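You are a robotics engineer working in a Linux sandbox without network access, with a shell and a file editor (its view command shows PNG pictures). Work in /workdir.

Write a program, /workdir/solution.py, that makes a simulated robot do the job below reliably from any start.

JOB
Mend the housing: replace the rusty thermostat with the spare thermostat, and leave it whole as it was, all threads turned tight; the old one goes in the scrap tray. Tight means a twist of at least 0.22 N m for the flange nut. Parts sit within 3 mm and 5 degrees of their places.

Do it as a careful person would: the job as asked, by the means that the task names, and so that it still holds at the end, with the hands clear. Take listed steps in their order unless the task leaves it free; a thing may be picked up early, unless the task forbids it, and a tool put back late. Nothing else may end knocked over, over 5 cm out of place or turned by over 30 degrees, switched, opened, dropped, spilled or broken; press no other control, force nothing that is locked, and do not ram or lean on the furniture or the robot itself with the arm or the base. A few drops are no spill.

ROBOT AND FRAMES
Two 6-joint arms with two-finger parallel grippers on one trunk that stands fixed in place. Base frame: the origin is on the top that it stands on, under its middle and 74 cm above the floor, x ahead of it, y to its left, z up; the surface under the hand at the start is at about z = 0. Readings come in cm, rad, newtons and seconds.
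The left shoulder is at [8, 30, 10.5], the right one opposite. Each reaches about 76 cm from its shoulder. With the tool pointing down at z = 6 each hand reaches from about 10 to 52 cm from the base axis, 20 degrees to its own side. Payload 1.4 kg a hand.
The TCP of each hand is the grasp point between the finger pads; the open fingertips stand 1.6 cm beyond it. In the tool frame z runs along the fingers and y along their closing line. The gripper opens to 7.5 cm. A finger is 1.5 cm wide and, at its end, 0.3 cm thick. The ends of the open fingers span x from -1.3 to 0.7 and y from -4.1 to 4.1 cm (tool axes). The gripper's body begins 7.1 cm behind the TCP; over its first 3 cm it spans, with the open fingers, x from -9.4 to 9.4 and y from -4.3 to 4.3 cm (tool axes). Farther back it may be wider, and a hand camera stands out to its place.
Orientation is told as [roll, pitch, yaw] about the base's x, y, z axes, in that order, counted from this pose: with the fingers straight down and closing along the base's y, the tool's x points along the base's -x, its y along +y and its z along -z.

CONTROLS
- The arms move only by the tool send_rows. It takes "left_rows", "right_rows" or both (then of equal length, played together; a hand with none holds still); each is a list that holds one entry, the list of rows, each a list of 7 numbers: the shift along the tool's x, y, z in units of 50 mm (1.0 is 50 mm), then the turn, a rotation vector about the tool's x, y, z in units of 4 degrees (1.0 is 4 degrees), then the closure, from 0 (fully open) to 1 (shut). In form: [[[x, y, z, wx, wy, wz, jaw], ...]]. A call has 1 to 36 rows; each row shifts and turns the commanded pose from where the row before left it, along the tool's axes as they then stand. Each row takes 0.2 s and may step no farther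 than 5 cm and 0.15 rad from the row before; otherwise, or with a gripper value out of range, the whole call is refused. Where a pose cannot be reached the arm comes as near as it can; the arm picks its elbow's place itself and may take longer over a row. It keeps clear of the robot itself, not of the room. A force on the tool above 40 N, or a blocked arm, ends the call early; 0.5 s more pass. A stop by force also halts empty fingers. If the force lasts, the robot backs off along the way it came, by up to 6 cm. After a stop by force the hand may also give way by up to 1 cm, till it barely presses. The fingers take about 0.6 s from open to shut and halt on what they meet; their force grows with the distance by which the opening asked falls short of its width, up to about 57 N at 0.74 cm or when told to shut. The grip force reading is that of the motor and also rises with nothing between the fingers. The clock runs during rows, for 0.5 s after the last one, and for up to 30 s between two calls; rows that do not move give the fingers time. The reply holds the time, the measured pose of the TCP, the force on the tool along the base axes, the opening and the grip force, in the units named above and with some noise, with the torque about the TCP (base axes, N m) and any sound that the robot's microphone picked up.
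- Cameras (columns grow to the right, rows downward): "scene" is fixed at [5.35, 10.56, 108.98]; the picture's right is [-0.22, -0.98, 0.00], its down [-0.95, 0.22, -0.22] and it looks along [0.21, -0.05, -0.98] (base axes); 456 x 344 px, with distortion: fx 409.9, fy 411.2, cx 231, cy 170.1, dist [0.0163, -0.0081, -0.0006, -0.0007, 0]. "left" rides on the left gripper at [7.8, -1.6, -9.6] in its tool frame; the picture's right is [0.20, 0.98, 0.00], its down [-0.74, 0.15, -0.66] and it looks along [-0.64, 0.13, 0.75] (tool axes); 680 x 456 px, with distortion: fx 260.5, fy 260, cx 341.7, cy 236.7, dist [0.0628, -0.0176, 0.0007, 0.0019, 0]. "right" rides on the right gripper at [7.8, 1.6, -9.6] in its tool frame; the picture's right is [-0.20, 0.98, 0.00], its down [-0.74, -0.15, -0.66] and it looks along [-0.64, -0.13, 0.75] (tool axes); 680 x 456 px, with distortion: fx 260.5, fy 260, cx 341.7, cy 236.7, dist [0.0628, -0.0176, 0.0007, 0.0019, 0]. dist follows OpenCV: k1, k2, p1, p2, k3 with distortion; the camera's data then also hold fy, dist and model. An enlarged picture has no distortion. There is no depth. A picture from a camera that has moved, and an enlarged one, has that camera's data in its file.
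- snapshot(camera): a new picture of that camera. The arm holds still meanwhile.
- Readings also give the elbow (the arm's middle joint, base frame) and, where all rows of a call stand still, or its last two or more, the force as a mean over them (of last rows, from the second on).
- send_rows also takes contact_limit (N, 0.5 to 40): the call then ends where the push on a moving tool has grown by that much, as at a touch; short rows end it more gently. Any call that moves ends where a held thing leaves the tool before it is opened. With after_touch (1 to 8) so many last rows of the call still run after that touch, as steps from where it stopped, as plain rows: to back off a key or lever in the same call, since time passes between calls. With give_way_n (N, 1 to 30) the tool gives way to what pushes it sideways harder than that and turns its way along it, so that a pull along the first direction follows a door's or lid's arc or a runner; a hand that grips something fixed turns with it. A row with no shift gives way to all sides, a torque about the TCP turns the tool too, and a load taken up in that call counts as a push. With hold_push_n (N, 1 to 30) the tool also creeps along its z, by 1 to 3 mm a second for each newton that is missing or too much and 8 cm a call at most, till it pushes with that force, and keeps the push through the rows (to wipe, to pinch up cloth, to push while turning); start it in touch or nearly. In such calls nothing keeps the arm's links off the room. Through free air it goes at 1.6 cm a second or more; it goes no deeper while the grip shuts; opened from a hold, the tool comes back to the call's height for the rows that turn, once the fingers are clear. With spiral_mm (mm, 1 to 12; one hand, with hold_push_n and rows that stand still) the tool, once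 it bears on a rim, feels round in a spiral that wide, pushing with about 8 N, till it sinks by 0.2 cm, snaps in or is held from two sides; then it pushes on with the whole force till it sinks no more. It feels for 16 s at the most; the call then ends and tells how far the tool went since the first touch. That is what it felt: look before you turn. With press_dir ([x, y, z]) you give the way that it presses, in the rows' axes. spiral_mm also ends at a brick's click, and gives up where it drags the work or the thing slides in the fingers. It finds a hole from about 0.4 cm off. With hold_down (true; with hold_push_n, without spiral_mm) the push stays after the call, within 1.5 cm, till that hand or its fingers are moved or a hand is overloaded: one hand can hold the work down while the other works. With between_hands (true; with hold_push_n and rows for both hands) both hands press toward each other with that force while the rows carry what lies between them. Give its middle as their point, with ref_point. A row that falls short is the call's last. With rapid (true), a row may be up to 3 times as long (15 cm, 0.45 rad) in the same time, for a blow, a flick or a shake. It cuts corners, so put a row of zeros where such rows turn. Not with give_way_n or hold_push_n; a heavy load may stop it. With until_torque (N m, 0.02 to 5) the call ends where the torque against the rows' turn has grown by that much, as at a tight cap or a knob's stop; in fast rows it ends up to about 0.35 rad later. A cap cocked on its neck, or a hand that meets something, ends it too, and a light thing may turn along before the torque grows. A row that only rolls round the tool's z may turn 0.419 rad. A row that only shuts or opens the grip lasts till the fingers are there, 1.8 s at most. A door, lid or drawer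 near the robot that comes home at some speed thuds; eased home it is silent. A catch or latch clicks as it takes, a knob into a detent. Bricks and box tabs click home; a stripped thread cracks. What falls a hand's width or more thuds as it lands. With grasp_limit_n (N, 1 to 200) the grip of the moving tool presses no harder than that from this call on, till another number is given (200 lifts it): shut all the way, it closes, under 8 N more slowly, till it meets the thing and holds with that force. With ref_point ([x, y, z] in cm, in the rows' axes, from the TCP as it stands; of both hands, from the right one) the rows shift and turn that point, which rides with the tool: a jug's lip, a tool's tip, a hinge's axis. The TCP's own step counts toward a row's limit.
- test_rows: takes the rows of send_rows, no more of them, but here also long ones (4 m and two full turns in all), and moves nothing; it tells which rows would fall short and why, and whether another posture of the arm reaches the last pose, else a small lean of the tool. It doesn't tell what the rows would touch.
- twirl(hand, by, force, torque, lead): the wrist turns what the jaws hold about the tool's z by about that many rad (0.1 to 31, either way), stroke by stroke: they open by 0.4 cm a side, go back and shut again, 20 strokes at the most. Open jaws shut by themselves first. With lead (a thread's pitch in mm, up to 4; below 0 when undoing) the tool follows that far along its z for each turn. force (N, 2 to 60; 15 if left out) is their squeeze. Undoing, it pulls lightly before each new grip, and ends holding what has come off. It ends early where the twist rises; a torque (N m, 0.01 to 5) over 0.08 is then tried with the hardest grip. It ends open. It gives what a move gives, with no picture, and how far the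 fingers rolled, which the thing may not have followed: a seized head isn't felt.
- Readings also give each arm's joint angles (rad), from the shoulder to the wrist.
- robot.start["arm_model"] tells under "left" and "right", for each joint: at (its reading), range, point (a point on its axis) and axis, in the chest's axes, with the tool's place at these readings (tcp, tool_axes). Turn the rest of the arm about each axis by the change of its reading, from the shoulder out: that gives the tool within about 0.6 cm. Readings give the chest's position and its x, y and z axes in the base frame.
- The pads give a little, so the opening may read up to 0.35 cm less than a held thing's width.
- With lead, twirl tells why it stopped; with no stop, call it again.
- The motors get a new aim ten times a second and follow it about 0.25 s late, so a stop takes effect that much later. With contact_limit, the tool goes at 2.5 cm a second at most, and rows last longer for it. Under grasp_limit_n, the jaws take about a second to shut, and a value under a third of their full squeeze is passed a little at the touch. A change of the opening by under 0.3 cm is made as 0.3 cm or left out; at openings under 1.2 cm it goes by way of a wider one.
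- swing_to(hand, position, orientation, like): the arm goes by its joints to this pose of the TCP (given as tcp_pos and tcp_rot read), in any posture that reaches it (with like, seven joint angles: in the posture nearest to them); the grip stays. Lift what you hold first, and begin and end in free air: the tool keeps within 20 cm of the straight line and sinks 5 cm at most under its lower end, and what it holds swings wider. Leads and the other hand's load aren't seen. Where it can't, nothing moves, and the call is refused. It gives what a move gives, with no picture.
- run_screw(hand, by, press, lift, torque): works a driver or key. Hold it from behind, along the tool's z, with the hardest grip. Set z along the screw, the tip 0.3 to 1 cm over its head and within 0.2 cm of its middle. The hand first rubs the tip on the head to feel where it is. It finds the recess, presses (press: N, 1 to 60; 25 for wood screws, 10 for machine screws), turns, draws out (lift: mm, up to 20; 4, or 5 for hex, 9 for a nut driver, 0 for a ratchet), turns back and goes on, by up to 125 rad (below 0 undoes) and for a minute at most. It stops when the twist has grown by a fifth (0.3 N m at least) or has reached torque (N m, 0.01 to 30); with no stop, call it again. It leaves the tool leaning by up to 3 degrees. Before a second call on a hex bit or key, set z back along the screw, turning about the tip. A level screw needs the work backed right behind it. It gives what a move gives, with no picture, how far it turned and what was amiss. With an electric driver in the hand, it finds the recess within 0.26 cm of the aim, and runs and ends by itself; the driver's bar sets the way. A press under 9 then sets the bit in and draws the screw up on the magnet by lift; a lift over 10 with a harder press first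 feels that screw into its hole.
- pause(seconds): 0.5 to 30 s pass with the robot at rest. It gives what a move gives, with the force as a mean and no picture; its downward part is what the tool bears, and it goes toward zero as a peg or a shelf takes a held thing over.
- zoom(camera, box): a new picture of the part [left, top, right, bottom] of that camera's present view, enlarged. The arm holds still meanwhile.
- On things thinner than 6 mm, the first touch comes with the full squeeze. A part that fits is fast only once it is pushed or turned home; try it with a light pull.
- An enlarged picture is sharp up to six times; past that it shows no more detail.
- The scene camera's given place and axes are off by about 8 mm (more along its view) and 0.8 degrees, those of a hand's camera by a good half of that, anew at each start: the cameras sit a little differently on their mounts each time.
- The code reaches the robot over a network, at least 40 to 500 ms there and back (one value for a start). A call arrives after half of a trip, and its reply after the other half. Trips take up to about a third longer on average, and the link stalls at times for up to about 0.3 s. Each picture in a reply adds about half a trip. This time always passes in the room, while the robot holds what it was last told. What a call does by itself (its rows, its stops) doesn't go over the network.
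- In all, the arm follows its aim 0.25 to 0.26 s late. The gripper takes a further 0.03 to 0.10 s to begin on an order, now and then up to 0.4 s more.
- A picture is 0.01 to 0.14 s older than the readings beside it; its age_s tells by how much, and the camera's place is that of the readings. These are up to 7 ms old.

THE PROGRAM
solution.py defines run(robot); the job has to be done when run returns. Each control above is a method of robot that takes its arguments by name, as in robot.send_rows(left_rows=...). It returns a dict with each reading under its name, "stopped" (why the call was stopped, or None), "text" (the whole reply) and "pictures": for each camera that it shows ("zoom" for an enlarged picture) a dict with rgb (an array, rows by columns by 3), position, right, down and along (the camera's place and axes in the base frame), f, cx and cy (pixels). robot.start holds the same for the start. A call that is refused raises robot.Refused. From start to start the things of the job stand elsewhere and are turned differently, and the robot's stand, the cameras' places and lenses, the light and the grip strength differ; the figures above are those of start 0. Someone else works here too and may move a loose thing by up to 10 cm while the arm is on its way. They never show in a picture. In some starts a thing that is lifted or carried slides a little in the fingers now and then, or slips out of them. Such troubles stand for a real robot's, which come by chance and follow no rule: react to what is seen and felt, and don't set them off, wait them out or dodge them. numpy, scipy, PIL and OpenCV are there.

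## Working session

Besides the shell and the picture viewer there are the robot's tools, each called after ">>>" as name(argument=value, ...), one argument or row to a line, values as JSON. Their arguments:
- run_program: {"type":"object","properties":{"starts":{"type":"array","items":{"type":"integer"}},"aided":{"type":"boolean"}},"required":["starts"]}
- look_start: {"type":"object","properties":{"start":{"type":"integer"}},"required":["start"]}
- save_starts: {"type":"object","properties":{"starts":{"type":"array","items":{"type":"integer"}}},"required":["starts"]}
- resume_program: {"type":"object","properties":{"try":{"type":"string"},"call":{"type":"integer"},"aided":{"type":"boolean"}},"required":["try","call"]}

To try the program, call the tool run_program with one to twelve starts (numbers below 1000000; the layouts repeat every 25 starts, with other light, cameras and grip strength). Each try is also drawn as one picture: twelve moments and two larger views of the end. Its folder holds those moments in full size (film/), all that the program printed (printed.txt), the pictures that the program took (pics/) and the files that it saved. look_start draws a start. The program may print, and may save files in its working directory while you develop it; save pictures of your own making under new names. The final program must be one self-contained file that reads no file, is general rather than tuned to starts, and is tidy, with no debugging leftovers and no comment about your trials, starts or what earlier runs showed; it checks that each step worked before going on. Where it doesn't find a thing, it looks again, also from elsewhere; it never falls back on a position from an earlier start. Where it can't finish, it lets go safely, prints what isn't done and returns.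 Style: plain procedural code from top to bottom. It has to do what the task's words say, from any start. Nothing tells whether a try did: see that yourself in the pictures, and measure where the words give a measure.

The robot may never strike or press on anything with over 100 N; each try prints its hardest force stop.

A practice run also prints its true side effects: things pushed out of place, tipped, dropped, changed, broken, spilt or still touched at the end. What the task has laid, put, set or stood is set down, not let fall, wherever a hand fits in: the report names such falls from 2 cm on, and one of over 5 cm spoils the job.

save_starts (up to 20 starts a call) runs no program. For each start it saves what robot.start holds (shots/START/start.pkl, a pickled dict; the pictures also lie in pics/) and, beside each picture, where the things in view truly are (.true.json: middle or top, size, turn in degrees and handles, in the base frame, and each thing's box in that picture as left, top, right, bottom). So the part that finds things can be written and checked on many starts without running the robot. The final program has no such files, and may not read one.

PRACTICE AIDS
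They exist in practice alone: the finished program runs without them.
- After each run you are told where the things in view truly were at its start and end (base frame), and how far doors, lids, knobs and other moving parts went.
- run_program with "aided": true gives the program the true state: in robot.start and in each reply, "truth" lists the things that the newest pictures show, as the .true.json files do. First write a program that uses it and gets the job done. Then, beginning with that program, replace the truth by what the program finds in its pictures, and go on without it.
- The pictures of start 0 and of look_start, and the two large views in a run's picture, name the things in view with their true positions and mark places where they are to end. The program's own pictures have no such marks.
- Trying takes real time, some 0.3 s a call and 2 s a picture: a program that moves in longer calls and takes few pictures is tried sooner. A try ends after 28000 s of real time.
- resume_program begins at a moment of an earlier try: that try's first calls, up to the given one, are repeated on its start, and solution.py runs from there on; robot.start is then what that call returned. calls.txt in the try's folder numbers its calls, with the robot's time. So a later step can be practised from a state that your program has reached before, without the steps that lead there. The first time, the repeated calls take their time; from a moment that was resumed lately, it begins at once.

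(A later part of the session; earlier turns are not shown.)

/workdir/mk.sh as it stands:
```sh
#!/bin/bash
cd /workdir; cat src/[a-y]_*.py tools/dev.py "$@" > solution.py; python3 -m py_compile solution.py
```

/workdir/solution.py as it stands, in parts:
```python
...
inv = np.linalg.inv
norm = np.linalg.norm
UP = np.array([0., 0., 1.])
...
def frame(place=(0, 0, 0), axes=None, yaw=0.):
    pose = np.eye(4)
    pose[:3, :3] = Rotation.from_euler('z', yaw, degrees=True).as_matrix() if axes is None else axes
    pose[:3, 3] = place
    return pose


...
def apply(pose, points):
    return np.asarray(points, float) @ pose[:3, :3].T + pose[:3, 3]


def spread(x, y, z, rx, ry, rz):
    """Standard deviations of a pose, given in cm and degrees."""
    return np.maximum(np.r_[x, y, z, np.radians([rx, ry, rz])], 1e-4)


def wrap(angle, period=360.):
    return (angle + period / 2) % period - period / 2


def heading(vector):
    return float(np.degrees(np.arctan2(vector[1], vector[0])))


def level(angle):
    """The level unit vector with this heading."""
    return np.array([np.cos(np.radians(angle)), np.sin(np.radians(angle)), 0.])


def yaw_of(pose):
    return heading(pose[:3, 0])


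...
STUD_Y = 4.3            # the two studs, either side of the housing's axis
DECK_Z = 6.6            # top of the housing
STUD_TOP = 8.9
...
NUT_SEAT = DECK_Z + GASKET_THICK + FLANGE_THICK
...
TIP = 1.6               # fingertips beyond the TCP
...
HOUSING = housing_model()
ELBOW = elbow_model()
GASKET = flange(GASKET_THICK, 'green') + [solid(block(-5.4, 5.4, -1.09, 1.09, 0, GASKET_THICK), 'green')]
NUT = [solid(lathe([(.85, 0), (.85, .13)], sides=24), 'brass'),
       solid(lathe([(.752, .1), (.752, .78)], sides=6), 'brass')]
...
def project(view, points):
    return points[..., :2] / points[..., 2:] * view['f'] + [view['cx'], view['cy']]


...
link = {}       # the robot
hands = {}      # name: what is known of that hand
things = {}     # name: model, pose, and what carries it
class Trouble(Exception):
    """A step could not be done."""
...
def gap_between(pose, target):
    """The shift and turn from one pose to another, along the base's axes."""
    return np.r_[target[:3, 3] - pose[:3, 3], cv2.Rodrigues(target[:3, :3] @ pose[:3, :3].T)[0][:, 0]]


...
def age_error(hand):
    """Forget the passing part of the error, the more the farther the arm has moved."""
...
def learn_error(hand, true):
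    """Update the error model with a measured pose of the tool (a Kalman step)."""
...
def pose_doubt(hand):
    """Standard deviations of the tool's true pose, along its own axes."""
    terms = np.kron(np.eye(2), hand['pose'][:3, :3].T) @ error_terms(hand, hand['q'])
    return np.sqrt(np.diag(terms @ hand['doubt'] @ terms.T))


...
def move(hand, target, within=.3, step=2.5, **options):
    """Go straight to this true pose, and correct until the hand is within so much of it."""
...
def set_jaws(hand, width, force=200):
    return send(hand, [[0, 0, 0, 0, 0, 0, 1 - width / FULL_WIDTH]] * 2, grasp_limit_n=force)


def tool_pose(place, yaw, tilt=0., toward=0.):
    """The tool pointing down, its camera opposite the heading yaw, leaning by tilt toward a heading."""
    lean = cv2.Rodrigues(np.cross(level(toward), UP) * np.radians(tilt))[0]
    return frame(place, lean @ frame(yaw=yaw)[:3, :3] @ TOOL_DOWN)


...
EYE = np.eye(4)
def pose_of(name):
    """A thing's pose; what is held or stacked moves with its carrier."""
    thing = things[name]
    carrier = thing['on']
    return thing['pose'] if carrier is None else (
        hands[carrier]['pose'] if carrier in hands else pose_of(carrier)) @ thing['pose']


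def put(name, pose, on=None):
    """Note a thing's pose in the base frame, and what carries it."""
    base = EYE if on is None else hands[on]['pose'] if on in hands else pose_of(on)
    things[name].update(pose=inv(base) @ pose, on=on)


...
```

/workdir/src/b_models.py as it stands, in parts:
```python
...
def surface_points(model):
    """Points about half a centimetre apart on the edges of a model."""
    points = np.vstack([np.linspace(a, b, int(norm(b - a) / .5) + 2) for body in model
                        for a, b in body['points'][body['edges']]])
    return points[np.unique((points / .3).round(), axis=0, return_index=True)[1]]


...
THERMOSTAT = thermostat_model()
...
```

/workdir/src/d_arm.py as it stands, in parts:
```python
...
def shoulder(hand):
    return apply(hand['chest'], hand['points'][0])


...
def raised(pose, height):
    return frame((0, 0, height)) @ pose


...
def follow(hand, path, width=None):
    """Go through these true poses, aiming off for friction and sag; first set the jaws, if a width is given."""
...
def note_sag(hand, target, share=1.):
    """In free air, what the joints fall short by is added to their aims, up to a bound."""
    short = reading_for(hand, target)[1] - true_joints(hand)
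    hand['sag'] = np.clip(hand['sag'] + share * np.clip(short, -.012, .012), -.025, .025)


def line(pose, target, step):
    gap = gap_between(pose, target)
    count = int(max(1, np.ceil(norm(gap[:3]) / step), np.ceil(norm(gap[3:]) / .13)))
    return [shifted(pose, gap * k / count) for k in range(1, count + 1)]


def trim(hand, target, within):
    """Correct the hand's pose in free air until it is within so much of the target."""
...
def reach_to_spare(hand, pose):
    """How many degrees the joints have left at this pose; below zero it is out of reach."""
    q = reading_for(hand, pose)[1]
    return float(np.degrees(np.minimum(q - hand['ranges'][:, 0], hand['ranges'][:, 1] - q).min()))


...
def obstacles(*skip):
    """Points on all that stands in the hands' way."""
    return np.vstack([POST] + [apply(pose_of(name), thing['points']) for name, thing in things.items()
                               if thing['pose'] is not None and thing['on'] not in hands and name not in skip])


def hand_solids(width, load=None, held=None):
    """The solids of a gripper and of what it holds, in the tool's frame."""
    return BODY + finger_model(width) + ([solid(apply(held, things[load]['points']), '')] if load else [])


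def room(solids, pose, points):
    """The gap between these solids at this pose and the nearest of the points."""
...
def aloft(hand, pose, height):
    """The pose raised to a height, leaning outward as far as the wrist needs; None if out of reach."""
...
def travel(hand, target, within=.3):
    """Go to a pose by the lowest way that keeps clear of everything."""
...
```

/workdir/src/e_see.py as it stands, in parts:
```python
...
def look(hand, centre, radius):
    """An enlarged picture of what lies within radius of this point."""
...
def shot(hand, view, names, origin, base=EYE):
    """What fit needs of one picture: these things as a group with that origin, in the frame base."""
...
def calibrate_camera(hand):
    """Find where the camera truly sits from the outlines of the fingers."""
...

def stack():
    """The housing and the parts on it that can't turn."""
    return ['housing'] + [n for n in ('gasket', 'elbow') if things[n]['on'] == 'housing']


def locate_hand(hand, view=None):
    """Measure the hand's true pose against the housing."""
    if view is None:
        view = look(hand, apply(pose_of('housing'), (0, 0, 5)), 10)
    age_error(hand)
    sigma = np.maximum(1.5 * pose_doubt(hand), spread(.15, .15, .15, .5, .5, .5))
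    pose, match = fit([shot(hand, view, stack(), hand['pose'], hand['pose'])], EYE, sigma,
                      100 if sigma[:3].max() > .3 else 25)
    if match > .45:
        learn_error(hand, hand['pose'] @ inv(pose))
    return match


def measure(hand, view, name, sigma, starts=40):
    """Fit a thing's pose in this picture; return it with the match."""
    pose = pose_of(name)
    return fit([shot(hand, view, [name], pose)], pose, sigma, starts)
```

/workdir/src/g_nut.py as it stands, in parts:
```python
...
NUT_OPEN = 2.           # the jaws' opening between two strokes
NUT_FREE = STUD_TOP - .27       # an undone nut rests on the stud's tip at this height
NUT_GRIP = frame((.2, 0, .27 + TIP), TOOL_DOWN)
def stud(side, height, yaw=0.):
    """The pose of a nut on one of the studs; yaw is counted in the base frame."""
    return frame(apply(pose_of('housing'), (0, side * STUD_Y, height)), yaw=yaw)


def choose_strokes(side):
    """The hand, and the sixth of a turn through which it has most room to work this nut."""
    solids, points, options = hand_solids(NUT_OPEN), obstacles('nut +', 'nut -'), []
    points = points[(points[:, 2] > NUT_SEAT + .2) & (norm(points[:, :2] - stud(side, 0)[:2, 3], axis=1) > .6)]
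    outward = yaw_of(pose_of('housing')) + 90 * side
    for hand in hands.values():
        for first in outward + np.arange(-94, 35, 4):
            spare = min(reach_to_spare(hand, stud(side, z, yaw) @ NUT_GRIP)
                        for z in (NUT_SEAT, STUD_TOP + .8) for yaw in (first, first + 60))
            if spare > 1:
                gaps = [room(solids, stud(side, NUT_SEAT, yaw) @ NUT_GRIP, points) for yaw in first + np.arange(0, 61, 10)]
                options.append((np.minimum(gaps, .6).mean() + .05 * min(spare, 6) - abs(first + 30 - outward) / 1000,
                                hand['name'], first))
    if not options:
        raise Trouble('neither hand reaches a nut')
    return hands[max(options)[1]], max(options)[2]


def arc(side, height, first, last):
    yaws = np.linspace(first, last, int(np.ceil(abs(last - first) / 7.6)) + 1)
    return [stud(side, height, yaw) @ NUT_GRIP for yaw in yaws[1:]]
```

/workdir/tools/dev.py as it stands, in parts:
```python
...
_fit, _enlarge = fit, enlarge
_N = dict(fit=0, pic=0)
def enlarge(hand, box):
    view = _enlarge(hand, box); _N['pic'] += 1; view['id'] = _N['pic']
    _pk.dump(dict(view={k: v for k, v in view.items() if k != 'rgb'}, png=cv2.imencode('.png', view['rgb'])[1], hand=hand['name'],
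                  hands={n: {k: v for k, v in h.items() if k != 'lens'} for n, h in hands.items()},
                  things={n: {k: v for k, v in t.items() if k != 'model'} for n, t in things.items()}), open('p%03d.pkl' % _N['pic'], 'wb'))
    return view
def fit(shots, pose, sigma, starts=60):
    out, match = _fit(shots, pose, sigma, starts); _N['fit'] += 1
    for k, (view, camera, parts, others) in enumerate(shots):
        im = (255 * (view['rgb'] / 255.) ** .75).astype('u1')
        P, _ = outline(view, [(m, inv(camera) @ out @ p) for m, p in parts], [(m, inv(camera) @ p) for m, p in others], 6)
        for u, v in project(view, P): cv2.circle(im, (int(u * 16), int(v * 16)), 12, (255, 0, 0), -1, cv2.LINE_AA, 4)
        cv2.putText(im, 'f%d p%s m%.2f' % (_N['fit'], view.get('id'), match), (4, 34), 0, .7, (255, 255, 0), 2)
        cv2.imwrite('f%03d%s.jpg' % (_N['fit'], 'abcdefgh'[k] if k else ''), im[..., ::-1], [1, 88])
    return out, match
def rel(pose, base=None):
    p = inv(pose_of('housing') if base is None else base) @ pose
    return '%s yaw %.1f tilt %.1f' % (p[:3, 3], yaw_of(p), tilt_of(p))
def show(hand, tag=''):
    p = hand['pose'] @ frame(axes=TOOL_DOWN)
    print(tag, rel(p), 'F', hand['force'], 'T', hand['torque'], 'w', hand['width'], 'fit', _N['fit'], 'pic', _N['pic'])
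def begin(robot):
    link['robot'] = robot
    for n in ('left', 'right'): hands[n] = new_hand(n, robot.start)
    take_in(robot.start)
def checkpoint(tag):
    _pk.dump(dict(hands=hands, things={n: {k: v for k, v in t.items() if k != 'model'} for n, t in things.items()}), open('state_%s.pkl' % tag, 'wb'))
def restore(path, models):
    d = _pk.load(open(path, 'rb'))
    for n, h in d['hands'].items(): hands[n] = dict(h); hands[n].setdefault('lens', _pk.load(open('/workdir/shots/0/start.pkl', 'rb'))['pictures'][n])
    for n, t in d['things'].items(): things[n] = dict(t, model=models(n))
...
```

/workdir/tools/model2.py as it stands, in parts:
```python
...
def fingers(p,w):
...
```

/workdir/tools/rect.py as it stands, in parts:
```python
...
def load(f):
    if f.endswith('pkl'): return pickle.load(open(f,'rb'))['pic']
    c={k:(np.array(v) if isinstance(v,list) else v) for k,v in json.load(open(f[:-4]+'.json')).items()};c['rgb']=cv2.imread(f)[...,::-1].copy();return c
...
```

```bash
cd /workdir && python3 - <<'E'
s=open('src/e_see.py').read()
s=s[:s.index('def stack():')]+'''def stack():
    """The housing and the parts on it that can't turn."""
    return ['housing'] + [n for n in ('gasket', 'elbow') if things[n]['on'] == 'housing']


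def in_view(hand, point):
    seen = apply(inv(hand['pose'] @ hand['mount']), point)
    size = np.array(hand['lens']['rgb'].shape[1::-1])
    return seen[2] > 3 and (np.abs(project(hand['lens'], seen) / size - .5) < .47).all()


def locate_hand(hand):
    """Measure the hand's true pose against the housing; tell whether that worked."""
    centre = apply(pose_of('housing'), (0, 0, 4))
    if not in_view(hand, centre):
        return False
    view = look(hand, centre, 10)
    age_error(hand)
    sigma = np.maximum(1.5 * pose_doubt(hand), spread(.15, .15, .15, .5, .5, .5))
    pose, match = fit([shot(hand, view, stack(), hand['pose'], hand['pose'])], EYE, sigma,
                      100 if sigma[:3].max() > .3 else 25)
    if match > .5:
        learn_error(hand, hand['pose'] @ inv(pose))
    return match > .5


def measure(hand, name, sigma, axes=None):
    """Measure a thing where it is thought to be; tell whether it is there.

    sigma is the doubt about its pose, along its own axes or the given ones.
    """
    thing = things[name]
    view = look(hand, apply(pose_of(name), thing['middle']), thing['radius'] + 1 + 2 * sigma[:2].max())
    before = pose_of(name)
    origin = frame(apply(before, thing['middle']), before[:3, :3] if axes is None else axes)
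    found, match = fit([shot(hand, view, [name], origin)], origin, sigma)
    if match < .5:
        return False
    pose = found @ inv(origin) @ before
    turn = yaw_of(inv(before) @ pose)
    put(name, pose @ frame(yaw=wrap(turn, thing['period']) - turn), thing['on'])
    return True
'''
open('src/e_see.py','w').write(s)
E
cat > src/f_carry.py <<'E'


# ---------------------------------------------------------------- picking and placing

def pinch(x, z, yaw=0., lean=0.):
    """A grip whose fingertips reach down to the height z at x; it leans about its closing line."""
    tips = tool_pose((x, 0, z + .7 * abs(np.sin(np.radians(lean)))), yaw, lean, yaw)
    return tips @ frame((0, 0, -TIP))


def pinches(x, z, yaws, leans=(0, 10, -10, 20, -20, 30, -30), cost=0.):
    return [(cost + abs(lean) * .8, pinch(x, z, yaw, lean)) for yaw in yaws for lean in leans]


def add_thing(name, model, pose=None, on=None, period=360, **handling):
    """handling: its grips, its width in the jaws, their opening and force, and how far it must rise to be free."""
    points = surface_points(model)
    middle = (points.max(0) + points.min(0)) / 2
    things[name] = dict(model=model, pose=pose, on=on, period=period, points=points, middle=middle,
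                        radius=norm(points - middle, axis=1).max(), top=points[:, 2].max(), **handling)


def workable(hand, name, pose, grip, rise):
    """Whether the hand can take or leave a thing at this pose with this grip."""
    if min(reach_to_spare(hand, raised(pose @ grip, z)) for z in (rise + .3, 0)) < 2:
        return False
    points = obstacles(name)
    if norm(pose[:2, 3] - pose_of('housing')[:2, 3]) < 6:
        return room(BODY, pose @ grip, points) > 1
    return room(hand_solids(things[name]['opening']), pose @ grip, points) > 1.5


def rise_at(name, pose):
    on_housing = norm(pose[:2, 3] - pose_of('housing')[:2, 3]) < 6
    return things[name]['rise'] if on_housing else 1.


def plan_carry(name, start, goals, choices=None):
    """The easiest hand, grip and goal to carry a thing; goals are (cost, pose). None if there is none."""
    choices = choices or [(hand, cost, grip) for hand in hands.values() for cost, grip in things[name]['grips']
                          if workable(hand, name, start, grip, rise_at(name, start))]
    options = [(cost + extra + norm(start[:2, 3] - shoulder(hand)[:2]) / 2, i, k)
               for i, (hand, cost, _) in enumerate(choices) for k, (extra, goal) in enumerate(goals)
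               if norm(goal[:2, 3] - shoulder(hand)[:2]) < 58]
    for _, i, k in sorted(options):
        (hand, _, grip), goal = choices[i], goals[k][1]
        if workable(hand, name, goal, grip, rise_at(name, goal)):
            return hand, grip, goal


def bench_places(name, start):
    """Free places on the bench for a thing, near ones first."""
    thing, places = things[name], []
    points = obstacles(name)[:, :2]
    for x in range(16, 39, 2):
        for y in range(-48, 49, 2):
            gap = norm(points - (x, y), axis=1).min() - thing['radius']
            if gap > 3.5 and bench_is_free((x, y), thing['radius'] + 2):
                places.append((norm(start[:2, 3] - (x, y)) + max(0, 6 - gap), frame((x, y, 0), yaw=yaw_of(start))))
    return sorted(places, key=lambda place: place[0])


def holds(hand, name):
    """Check the grip, and measure how the thing lies in the fingers."""
    if abs(hand['width'] - things[name]['width']) > .4:
        return False
    return measure(hand, name, spread(.3, .05, .3, 1.5, 6, 2), hand['pose'][:3, :3])


def sight(hand, name):
    """Measure a thing that lies within sight of the hand."""
    locate_hand(hand)
    on_housing = things[name]['on'] == 'housing'
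    return measure(hand, name, spread(.1, .1, .05, .5, .5, 4) if on_housing else spread(.5, .5, .3, .7, .7, 6))


def pick(hand, name, grip):
    """Take a thing and lift it free; tell whether the hand has it."""
    thing = things[name]
    over = 2.2 if thing['on'] == 'housing' else thing['top'] + 1.2 + TIP - grip[2, 3]
    set_jaws(hand, thing['opening'])
    travel(hand, aloft(hand, pose_of(name) @ grip, (pose_of(name) @ grip)[2, 3] + over))
    if not sight(hand, name):
        return False
    move(hand, raised(pose_of(name) @ grip, min(over, 2.2)), .15)
    if move(hand, pose_of(name) @ grip, .15, .6) and sight(hand, name) and move(hand, pose_of(name) @ grip, .1):
        pose = pose_of(name)
        set_jaws(hand, 0, thing['force'])
        put(name, pose, hand['name'])
        move(hand, raised(hand['pose'], rise_at(name, pose)), .3, .4)
        if holds(hand, name):
            return True
    return False


def carried_to(name, pose):
    """The pose of the hand that brings its load to this pose."""
    return pose @ inv(things[name]['pose'])


def press_down(hand, target, depth=.7):
    """Aim below a pose until something bears the hand, then ease off; give the height at which it stopped."""
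    for extra in np.arange(depth, depth + 1.1, .5):
        follow(hand, line(hand['pose'], raised(target, -extra), .2))
        if hand['pose'][2, 3] - target[2, 3] + extra > .4:
            break
    height = hand['pose'][2, 3] - target[2, 3]
    follow(hand, [raised(hand['pose'], -.05)])
    return height


def let_go(hand, name, on=None):
    put(name, pose_of(name), on)
    set_jaws(hand, things[name]['opening'])


def withdraw(hand, height):
    """Lift the open hand straight up."""
    target = aloft(hand, hand['pose'], hand['pose'][2, 3] + height)
    follow(hand, line(hand['pose'], target, .8))


def set_down(hand, name, goal):
    """Stand the held thing on the bench, its rest or the tray; tell whether it is there."""
    travel(hand, carried_to(name, raised(goal, 1.)))
    locate_hand(hand)
    if not holds(hand, name):
        return False
    move(hand, carried_to(name, raised(goal, .5)), .2)
    print('press', press_down(hand, carried_to(name, goal)))
    let_go(hand, name)
    withdraw(hand, 2.2)
    return sight(hand, name)
E
python3 - <<'E'
s=open('/workdir/src/g_nut.py').read()
s=s.replace("np.arange(-94, 35, 4)","np.arange(-94, 35, 2)").replace(".05 * min(spare, 6)",".05 * min(spare, 3)")
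s=s[:s.index('def arc(')]+'''def swing(hand, side, height, yaw, width=None, step=7.6):
    """Turn the hand about the stud to this yaw, after setting the jaws."""
    now = yaw + wrap(heading(-hand['pose'][:3, 0]) - yaw)
    yaws = np.linspace(now, yaw, max(1, int(round(abs(yaw - now) / step))) + 1)[1:]
    return follow(hand, [stud(side, height, each) @ NUT_GRIP for each in yaws], width)


def view_nut(hand, name, first, height):
    """Measure the hand and the nut, from the end of the stroke where the pipe doesn't hide it."""
    side = things[name]['side']
    swing(hand, side, height, first + 60 * (side < 0), NUT_OPEN)
    locate_hand(hand)
    return measure(hand, name, spread(.05, .05, .1, 1, 1, 15))


def reach_nut(hand, name, first):
    """Bring the open fingers down round a nut that is on its stud."""
    side = things[name]['side']
    over = stud(side, STUD_TOP + .6, first + 30 - 15 * side) @ NUT_GRIP
    set_jaws(hand, NUT_OPEN)
    travel(hand, over)
    locate_hand(hand)
    trim(hand, over, .1)
    move(hand, raised(over, pose_of(name)[2, 3] - STUD_TOP - .6), .1, .5)


def stroke(hand, name, first, way):
    """Grip the nut by its flats and turn it to the end of the stroke; way is 1 to undo it, -1 to do it up."""
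    side, height, end = things[name]['side'], pose_of(name)[2, 3], first + 30 + 30 * way
    begin = end - way * ((way * (end - yaw_of(pose_of(name))) - 3) % 60 + 3)
    swing(hand, side, height, begin, NUT_OPEN)
    grip = stud(side, height, begin) @ NUT_GRIP
    note_sag(hand, grip, .3)
    trim(hand, grip, .2)
    done = swing(hand, side, height, end, 0)
    turned = wrap(heading(-hand['pose'][:3, 0]) - begin)
    put(name, stud(side, min(height + PITCH * turned / 360, NUT_FREE), begin + turned), 'housing')
    return done


def undo_nut(name):
    """Unscrew a nut and lift it off its stud; give the hand that holds it."""
    side = things[name]['side']
    hand, first = choose_strokes(side)
    reach_nut(hand, name, first)
    for count in range(90):
        if count % 6 == 0 or count == 1:
            view_nut(hand, name, first, pose_of(name)[2, 3])
            show(hand, 'view ' + rel(pose_of(name)))
        stroke(hand, name, first, 1)
        show(hand, 'turn %d' % count)
        if pose_of(name)[2, 3] > NUT_FREE - .04:
            pose, gripping = pose_of(name), hand['pose']
            follow(hand, line(gripping, raised(gripping, .8), .2))
            show(hand, 'lift')
            if hand['pose'][2, 3] - gripping[2, 3] > .4:
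                put(name, hand['pose'] @ inv(gripping) @ pose, hand['name'])
                return hand
            follow(hand, [gripping])
    raise Trouble('a nut does not come off')
'''
s=s.replace("NUT_FREE =","PITCH = .125\nNUT_FREE =",1)
open('/workdir/src/g_nut.py','w').write(s)
E
cat > x4.py <<'E'

def bench_is_free(xy, r):
    for t in link['truth']:
        if t['name'] in ('scrap tray','bench spanner','spanner rest','thermostat holder','leaflet','gasket rest'):
            d=np.abs(apply(inv(frame(t['centre'],yaw=t['yaw'])),(*xy,0))[:2])-np.array(t['size'][:2])/2
            if norm(np.maximum(d,0))<r:return False
    return True
def make_things():
    add_thing('housing',HOUSING)
    add_thing('gasket',GASKET,frame((0,0,DECK_Z)),'housing',180,grips=pinches(4.5,-.25,[0])+pinches(-4.7,-.25,[0],cost=5),width=2.15,opening=3.4,force=12,rise=2.8)
    add_thing('elbow',ELBOW,frame((0,0,6.9)),'housing',grips=pinches(0,1.15,[0]),width=5.35,opening=6.4,force=50,rise=2.5)
    for n,side in(('nut +',1),('nut -',-1)):
        add_thing(n,NUT,stud0(side),'housing',60,grips=[(0,frame(yaw=y)@NUT_GRIP) for y in range(0,360,60)],width=1.25,opening=2.8,force=40,rise=1.,side=side)
    add_thing('spare',THERMOSTAT,period=180,grips=pinches(0,3.9,[0,180]),width=1.,opening=2.4,force=30,rise=4.)
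def stud0(side):return frame((0,side*STUD_Y,NUT_SEAT))
def home(hand):
    s=np.sign(shoulder(hand)[1]);return tool_pose(shoulder(hand)*[1,1,0]+22*level(20*s)+16.5*UP,20*s)
def park(hand,name):
    held=inv(things[name]['pose']);here=pose_of(name)
    goals=[(c+abs(d)/10,g@frame(yaw=d)) for c,g in bench_places(name,here) for d in ((0,-60,60) if 'nut' in name else (0,))]
    goal=plan_carry(name,here,goals,[(hand,0,held)])[2];print('park',name,goal[:3,3],yaw_of(goal))
    print('down',set_down(hand,name,goal),pose_of(name)[:3,3],yaw_of(pose_of(name)))
def run(robot):
    begin(robot);link['truth']=robot.start['truth']
    T={t['name']:t for t in robot.start['truth']}
    make_things();H=frame(np.array(T['green gasket']['centre'])*[1,1,0]);put('housing',H)
    t=T['spare thermostat'];put('spare',frame(np.array(t['centre'])*[1,1,0],yaw=t['yaw']))
    for h in hands.values():
        travel(h,home(h));print('cal',calibrate_camera(h));set_jaws(h,7.5)
    for h in hands.values():
        B=shoulder(h)*[1,1,0];az=heading(H[:3,3]-B)
        travel(h,aloft(h,tool_pose(H[:3,3]-15*level(az),az),18));print('loc',locate_hand(h));show(h)
        travel(h,home(h))
    for name in('nut -','nut +'):
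        h=undo_nut(name);print('holds',holds(h,name),things[name]['pose'][:3,3]);checkpoint(name[-1]);print('CALL',name,_N)
        park(h,name);travel(h,home(h))
    checkpoint('nuts');print('CALL',_N)
    h,grip,goal=plan_carry('elbow',pose_of('elbow'),bench_places('elbow',pose_of('elbow')))
    print('pick',h['name'],pick(h,'elbow',grip),things['elbow']['pose']);show(h)
    print('down',set_down(h,'elbow',goal),pose_of('elbow')[:3,3],yaw_of(pose_of('elbow')))
    checkpoint('elbow');print('CALL',_N)
    h=hands['right'];set_jaws(h,7.5)
    for y,dx in((0,0),(60,0),(-40,0),(0,4)):
        travel(h,aloft(h,tool_pose(H[:3,3]+dx*level(y),y),12.5));locate_hand(h);look(h,H[:3,3]+7*UP,6)
    checkpoint('end');print('CALL',_N)
E
python3 - <<'E'
s=open('/workdir/tools/dev.py').read()
s=s.replace("_N = dict(fit=0, pic=0)","""_N = dict(fit=0, pic=0, call=0)
_take_in = take_in
def take_in(r):
    _N['call'] += 1; _N['t'] = r['t']
    if r['stopped'] or 'out of reach' in r['text']: print('STOP', _N, r['stopped'], [l for l in r['text'].split('\\n') if 'reach' in l])
    return _take_in(r)
_measure, _locate = measure, locate_hand
def measure(hand, name, sigma, axes=None):
    b = pose_of(name); ok = _measure(hand, name, sigma, axes); g = gap_between(b, pose_of(name))
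    print('  meas', name, ok, 'f%d m%.2f' % (_N['fit'], _M[0]), g[:3], np.degrees(g[3:]).round(1)); return ok
def locate_hand(hand):
    b = hand['pose']; n = _N['fit']; ok = _locate(hand); g = gap_between(b, hand['pose'])
    if n != _N['fit']: print('  loc', hand['name'], ok, 'f%d m%.2f' % (_N['fit'], _M[0]), g[:3], np.degrees(g[3:]).round(1))
    return ok
_M = [0]""")
s=s.replace("_N['pic'] += 1;","_N['pic'] += 1; _N['call'] += 1;").replace("_N['fit'] += 1\n","_N['fit'] += 1; _M[0] = match\n").replace("    take_in(robot.start)","    _take_in(robot.start)")
s=s.replace("if k != 'model'}","if k in ('pose', 'on')}")
s=s[:s.index('def restore')]+'''def restore(path):
    d = _pk.load(open(path, 'rb'))
    for n, h in d['hands'].items(): hands[n] = dict(h)
    for n, t in d['things'].items(): things[n].update(t)
'''
open('/workdir/tools/dev.py','w').write(s)
E
./mk.sh x4.py
cat > tools/fake.py <<'E'
"""A kinematic stand-in for the robot, to catch slips in the code before a real try."""
import pickle,json,glob,sys,os,numpy as np
from scipy.spatial.transform import Rotation as Rot
D=np.diag([-1.,1,-1])
class Fake:
    Refused=ValueError
    def __init__(s,n):
        s.start=pickle.load(open('/workdir/shots/%d/start.pkl'%n,'rb'));T={}
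        for f in glob.glob('/workdir/shots/%d/pics/*.true.json'%n):
            for t in json.load(open(f))['things']:T[t['name']]=t
        s.start['truth']=list(T.values());s.P={};s.M={};s.w={'left':7.5,'right':7.5};s.t=0;s.held=lambda h:0
        for h in s.w:
            P=np.eye(4);P[:3,3]=s.start[h+'_tcp_pos'];P[:3,:3]=Rot.from_euler('xyz',s.start[h+'_tcp_rot']).as_matrix()@D;s.P[h]=P
            c=s.start['pictures'][h];C=np.eye(4);C[:3,:]=np.c_[c['right'],c['down'],c['along'],c['position']];s.M[h]=np.linalg.inv(P)@C
    def send_rows(s,**k):
        for h in s.w:
            for r in k.get(h+'_rows',[[]])[0]:
                r=np.array(r);assert np.linalg.norm(r[:3])<=1 and np.radians(np.linalg.norm(r[3:6])*4)<=.15 and 0<=r[6]<=1
                T=np.eye(4);T[:3,3]=r[:3]*5;T[:3,:3]=Rot.from_rotvec(np.radians(r[3:6]*4)).as_matrix();s.P[h]=s.P[h]@T;s.w[h]=7.5*(1-r[6]);s.t+=.2
        s.t+=.8;o=dict(t=round(s.t,1),stopped=None,text='')
        for h in s.w:o.update({h+'_tcp_pos':s.P[h][:3,3],h+'_tcp_rot':Rot.from_matrix(s.P[h][:3,:3]@D).as_euler('xyz'),h+'_width':s.w[h],h+'_contact_force':[0,0,0],h+'_torque':[0,0,0]})
        return o
    def zoom(s,camera,box):
        c=dict(s.start['pictures'][camera])
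        if camera!='scene':C=s.P[camera]@s.M[camera];c.update(right=C[:3,0],down=C[:3,1],along=C[:3,2],position=C[:3,3])
        return dict(pictures=dict(zoom=c))
if __name__=='__main__':
    os.makedirs('/tmp/fake',exist_ok=True);os.chdir('/tmp/fake')
    G={};exec(compile(open('/workdir/solution.py').read(),'solution.py','exec'),G)
    G['fit']=lambda shots,pose,sigma,starts=60:(pose,.8)
    G['holds']=lambda h,n:True
    G['run'](Fake(int(sys.argv[1])))
E
for s in 0 22; do time python3 tools/fake.py $s 2>&1 | grep -v "^  \|^turn\|^view" | cut -c1-150; done
```

```text
cal 0.8
cal 0.8
loc True
 [-8.45 12.39 17.96] yaw -55.9 tilt 7.8 F [0 0 0] T [0 0 0] w 7.5 fit 0 pic 7
loc True
 [-12.55  -8.51  18.  ] yaw 34.0 tilt 3.8 F [0 0 0] T [0 0 0] w 7.5 fit 0 pic 8
lift [ 0.22 -4.59 11.15] yaw -33.6 tilt 0.8 F [0 0 0] T [0 0 0] w 0.0 fit 0 pic 25
holds True [0.33 0.11 1.8 ]
CALL nut - {'fit': 0, 'pic': 25, 'call': 142, 't': 259.2}
park nut - [ 34. -24.   0.] -33.56243907693597
press -1.7555076456646415
down True [ 33.93 -23.99  -1.86] -33.29056385269032
lift [-0.13  4.66 11.52] yaw 120.8 tilt 0.8 F [0 0 0] T [0 0 0] w 0.0 fit 0 pic 43
holds True [0.29 0.05 1.91]
CALL nut + {'fit': 0, 'pic': 43, 'call': 278, 't': 511.0}
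park nut + [ 22. -10.   0.] 120.82220828686303
press -1.8463605181020863
down True [ 21.97 -10.11  -2.04] 120.60368375655511
CALL {'fit': 0, 'pic': 44, 'call': 288, 't': 529.0}
pick right True [[-1.   -0.    0.    0.04]
 [-0.    1.   -0.    0.02]
 [-0.   -0.   -1.    2.73]
 [ 0.    0.    0.    1.  ]]
 [ 0.08 -0.04 12.11] yaw 0.5 tilt 0.0 F [0 0 0] T [0 0 0] w 0.0 fit 0 pic 48
press -1.8351620452106063
down True [ 15.95 -22.04  -2.02] -0.2185049000696065
CALL {'fit': 0, 'pic': 51, 'call': 310, 't': 554.2}
CALL {'fit': 0, 'pic': 59, 'call': 323, 't': 567.0}
cal 0.8
cal 0.8
loc True
 [-10.03  11.14  17.99] yaw -48.2 tilt 3.8 F [0 0 0] T [0 0 0] w 7.5 fit 0 pic 7
loc True
 [-10.4 -10.8  18. ] yaw 46.3 tilt 3.8 F [0 0 0] T [0 0 0] w 7.5 fit 0 pic 8
lift [ 0.28 -4.56 11.08] yaw -19.6 tilt 0.8 F [0 0 0] T [0 0 0] w 0.0 fit 0 pic 25
holds True [0.35 0.13 1.76]
CALL nut - {'fit': 0, 'pic': 25, 'call': 143, 't': 260.4}
park nut - [ 34. -16.   0.] -19.5620739587712
press -1.7610868279145213
down True [ 33.93 -16.01  -1.87] -19.29017577831862
lift [-0.03  4.35 11.59] yaw 72.3 tilt 0.8 F [0 0 0] T [0 0 0] w 0.0 fit 0 pic 43
holds True [ 0.03 -0.05  1.95]
CALL nut + {'fit': 0, 'pic': 43, 'call': 275, 't': 511.4}
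park nut + [36. 16.  0.] 72.32064769563888
press -1.8415162482441145
down True [35.85 16.05 -2.03] 72.20197034834305
CALL {'fit': 0, 'pic': 44, 'call': 285, 't': 528.0}
pick right True [[-0.99  0.   -0.17  0.19]
 [ 0.    1.   -0.   -0.02]
 [ 0.17 -0.   -0.99  2.79]
 [ 0.    0.    0.    1.  ]]
 [-0.3   0.02 12.28] yaw -0.1 tilt 9.9 F [0 0 0] T [0 0 0] w 0.0 fit 0 pic 48
press -1.7662921789752264
down True [16.05 11.96 -1.88] -0.2522671016795796
CALL {'fit': 0, 'pic': 51, 'call': 313, 't': 561.4}
CALL {'fit': 0, 'pic': 59, 'call': 332, 't': 580.8}
real	0m10.940s
user	0m10.954s
sys	0m0.106s

real	0m9.893s
user	0m10.029s
sys	0m0.064s
```

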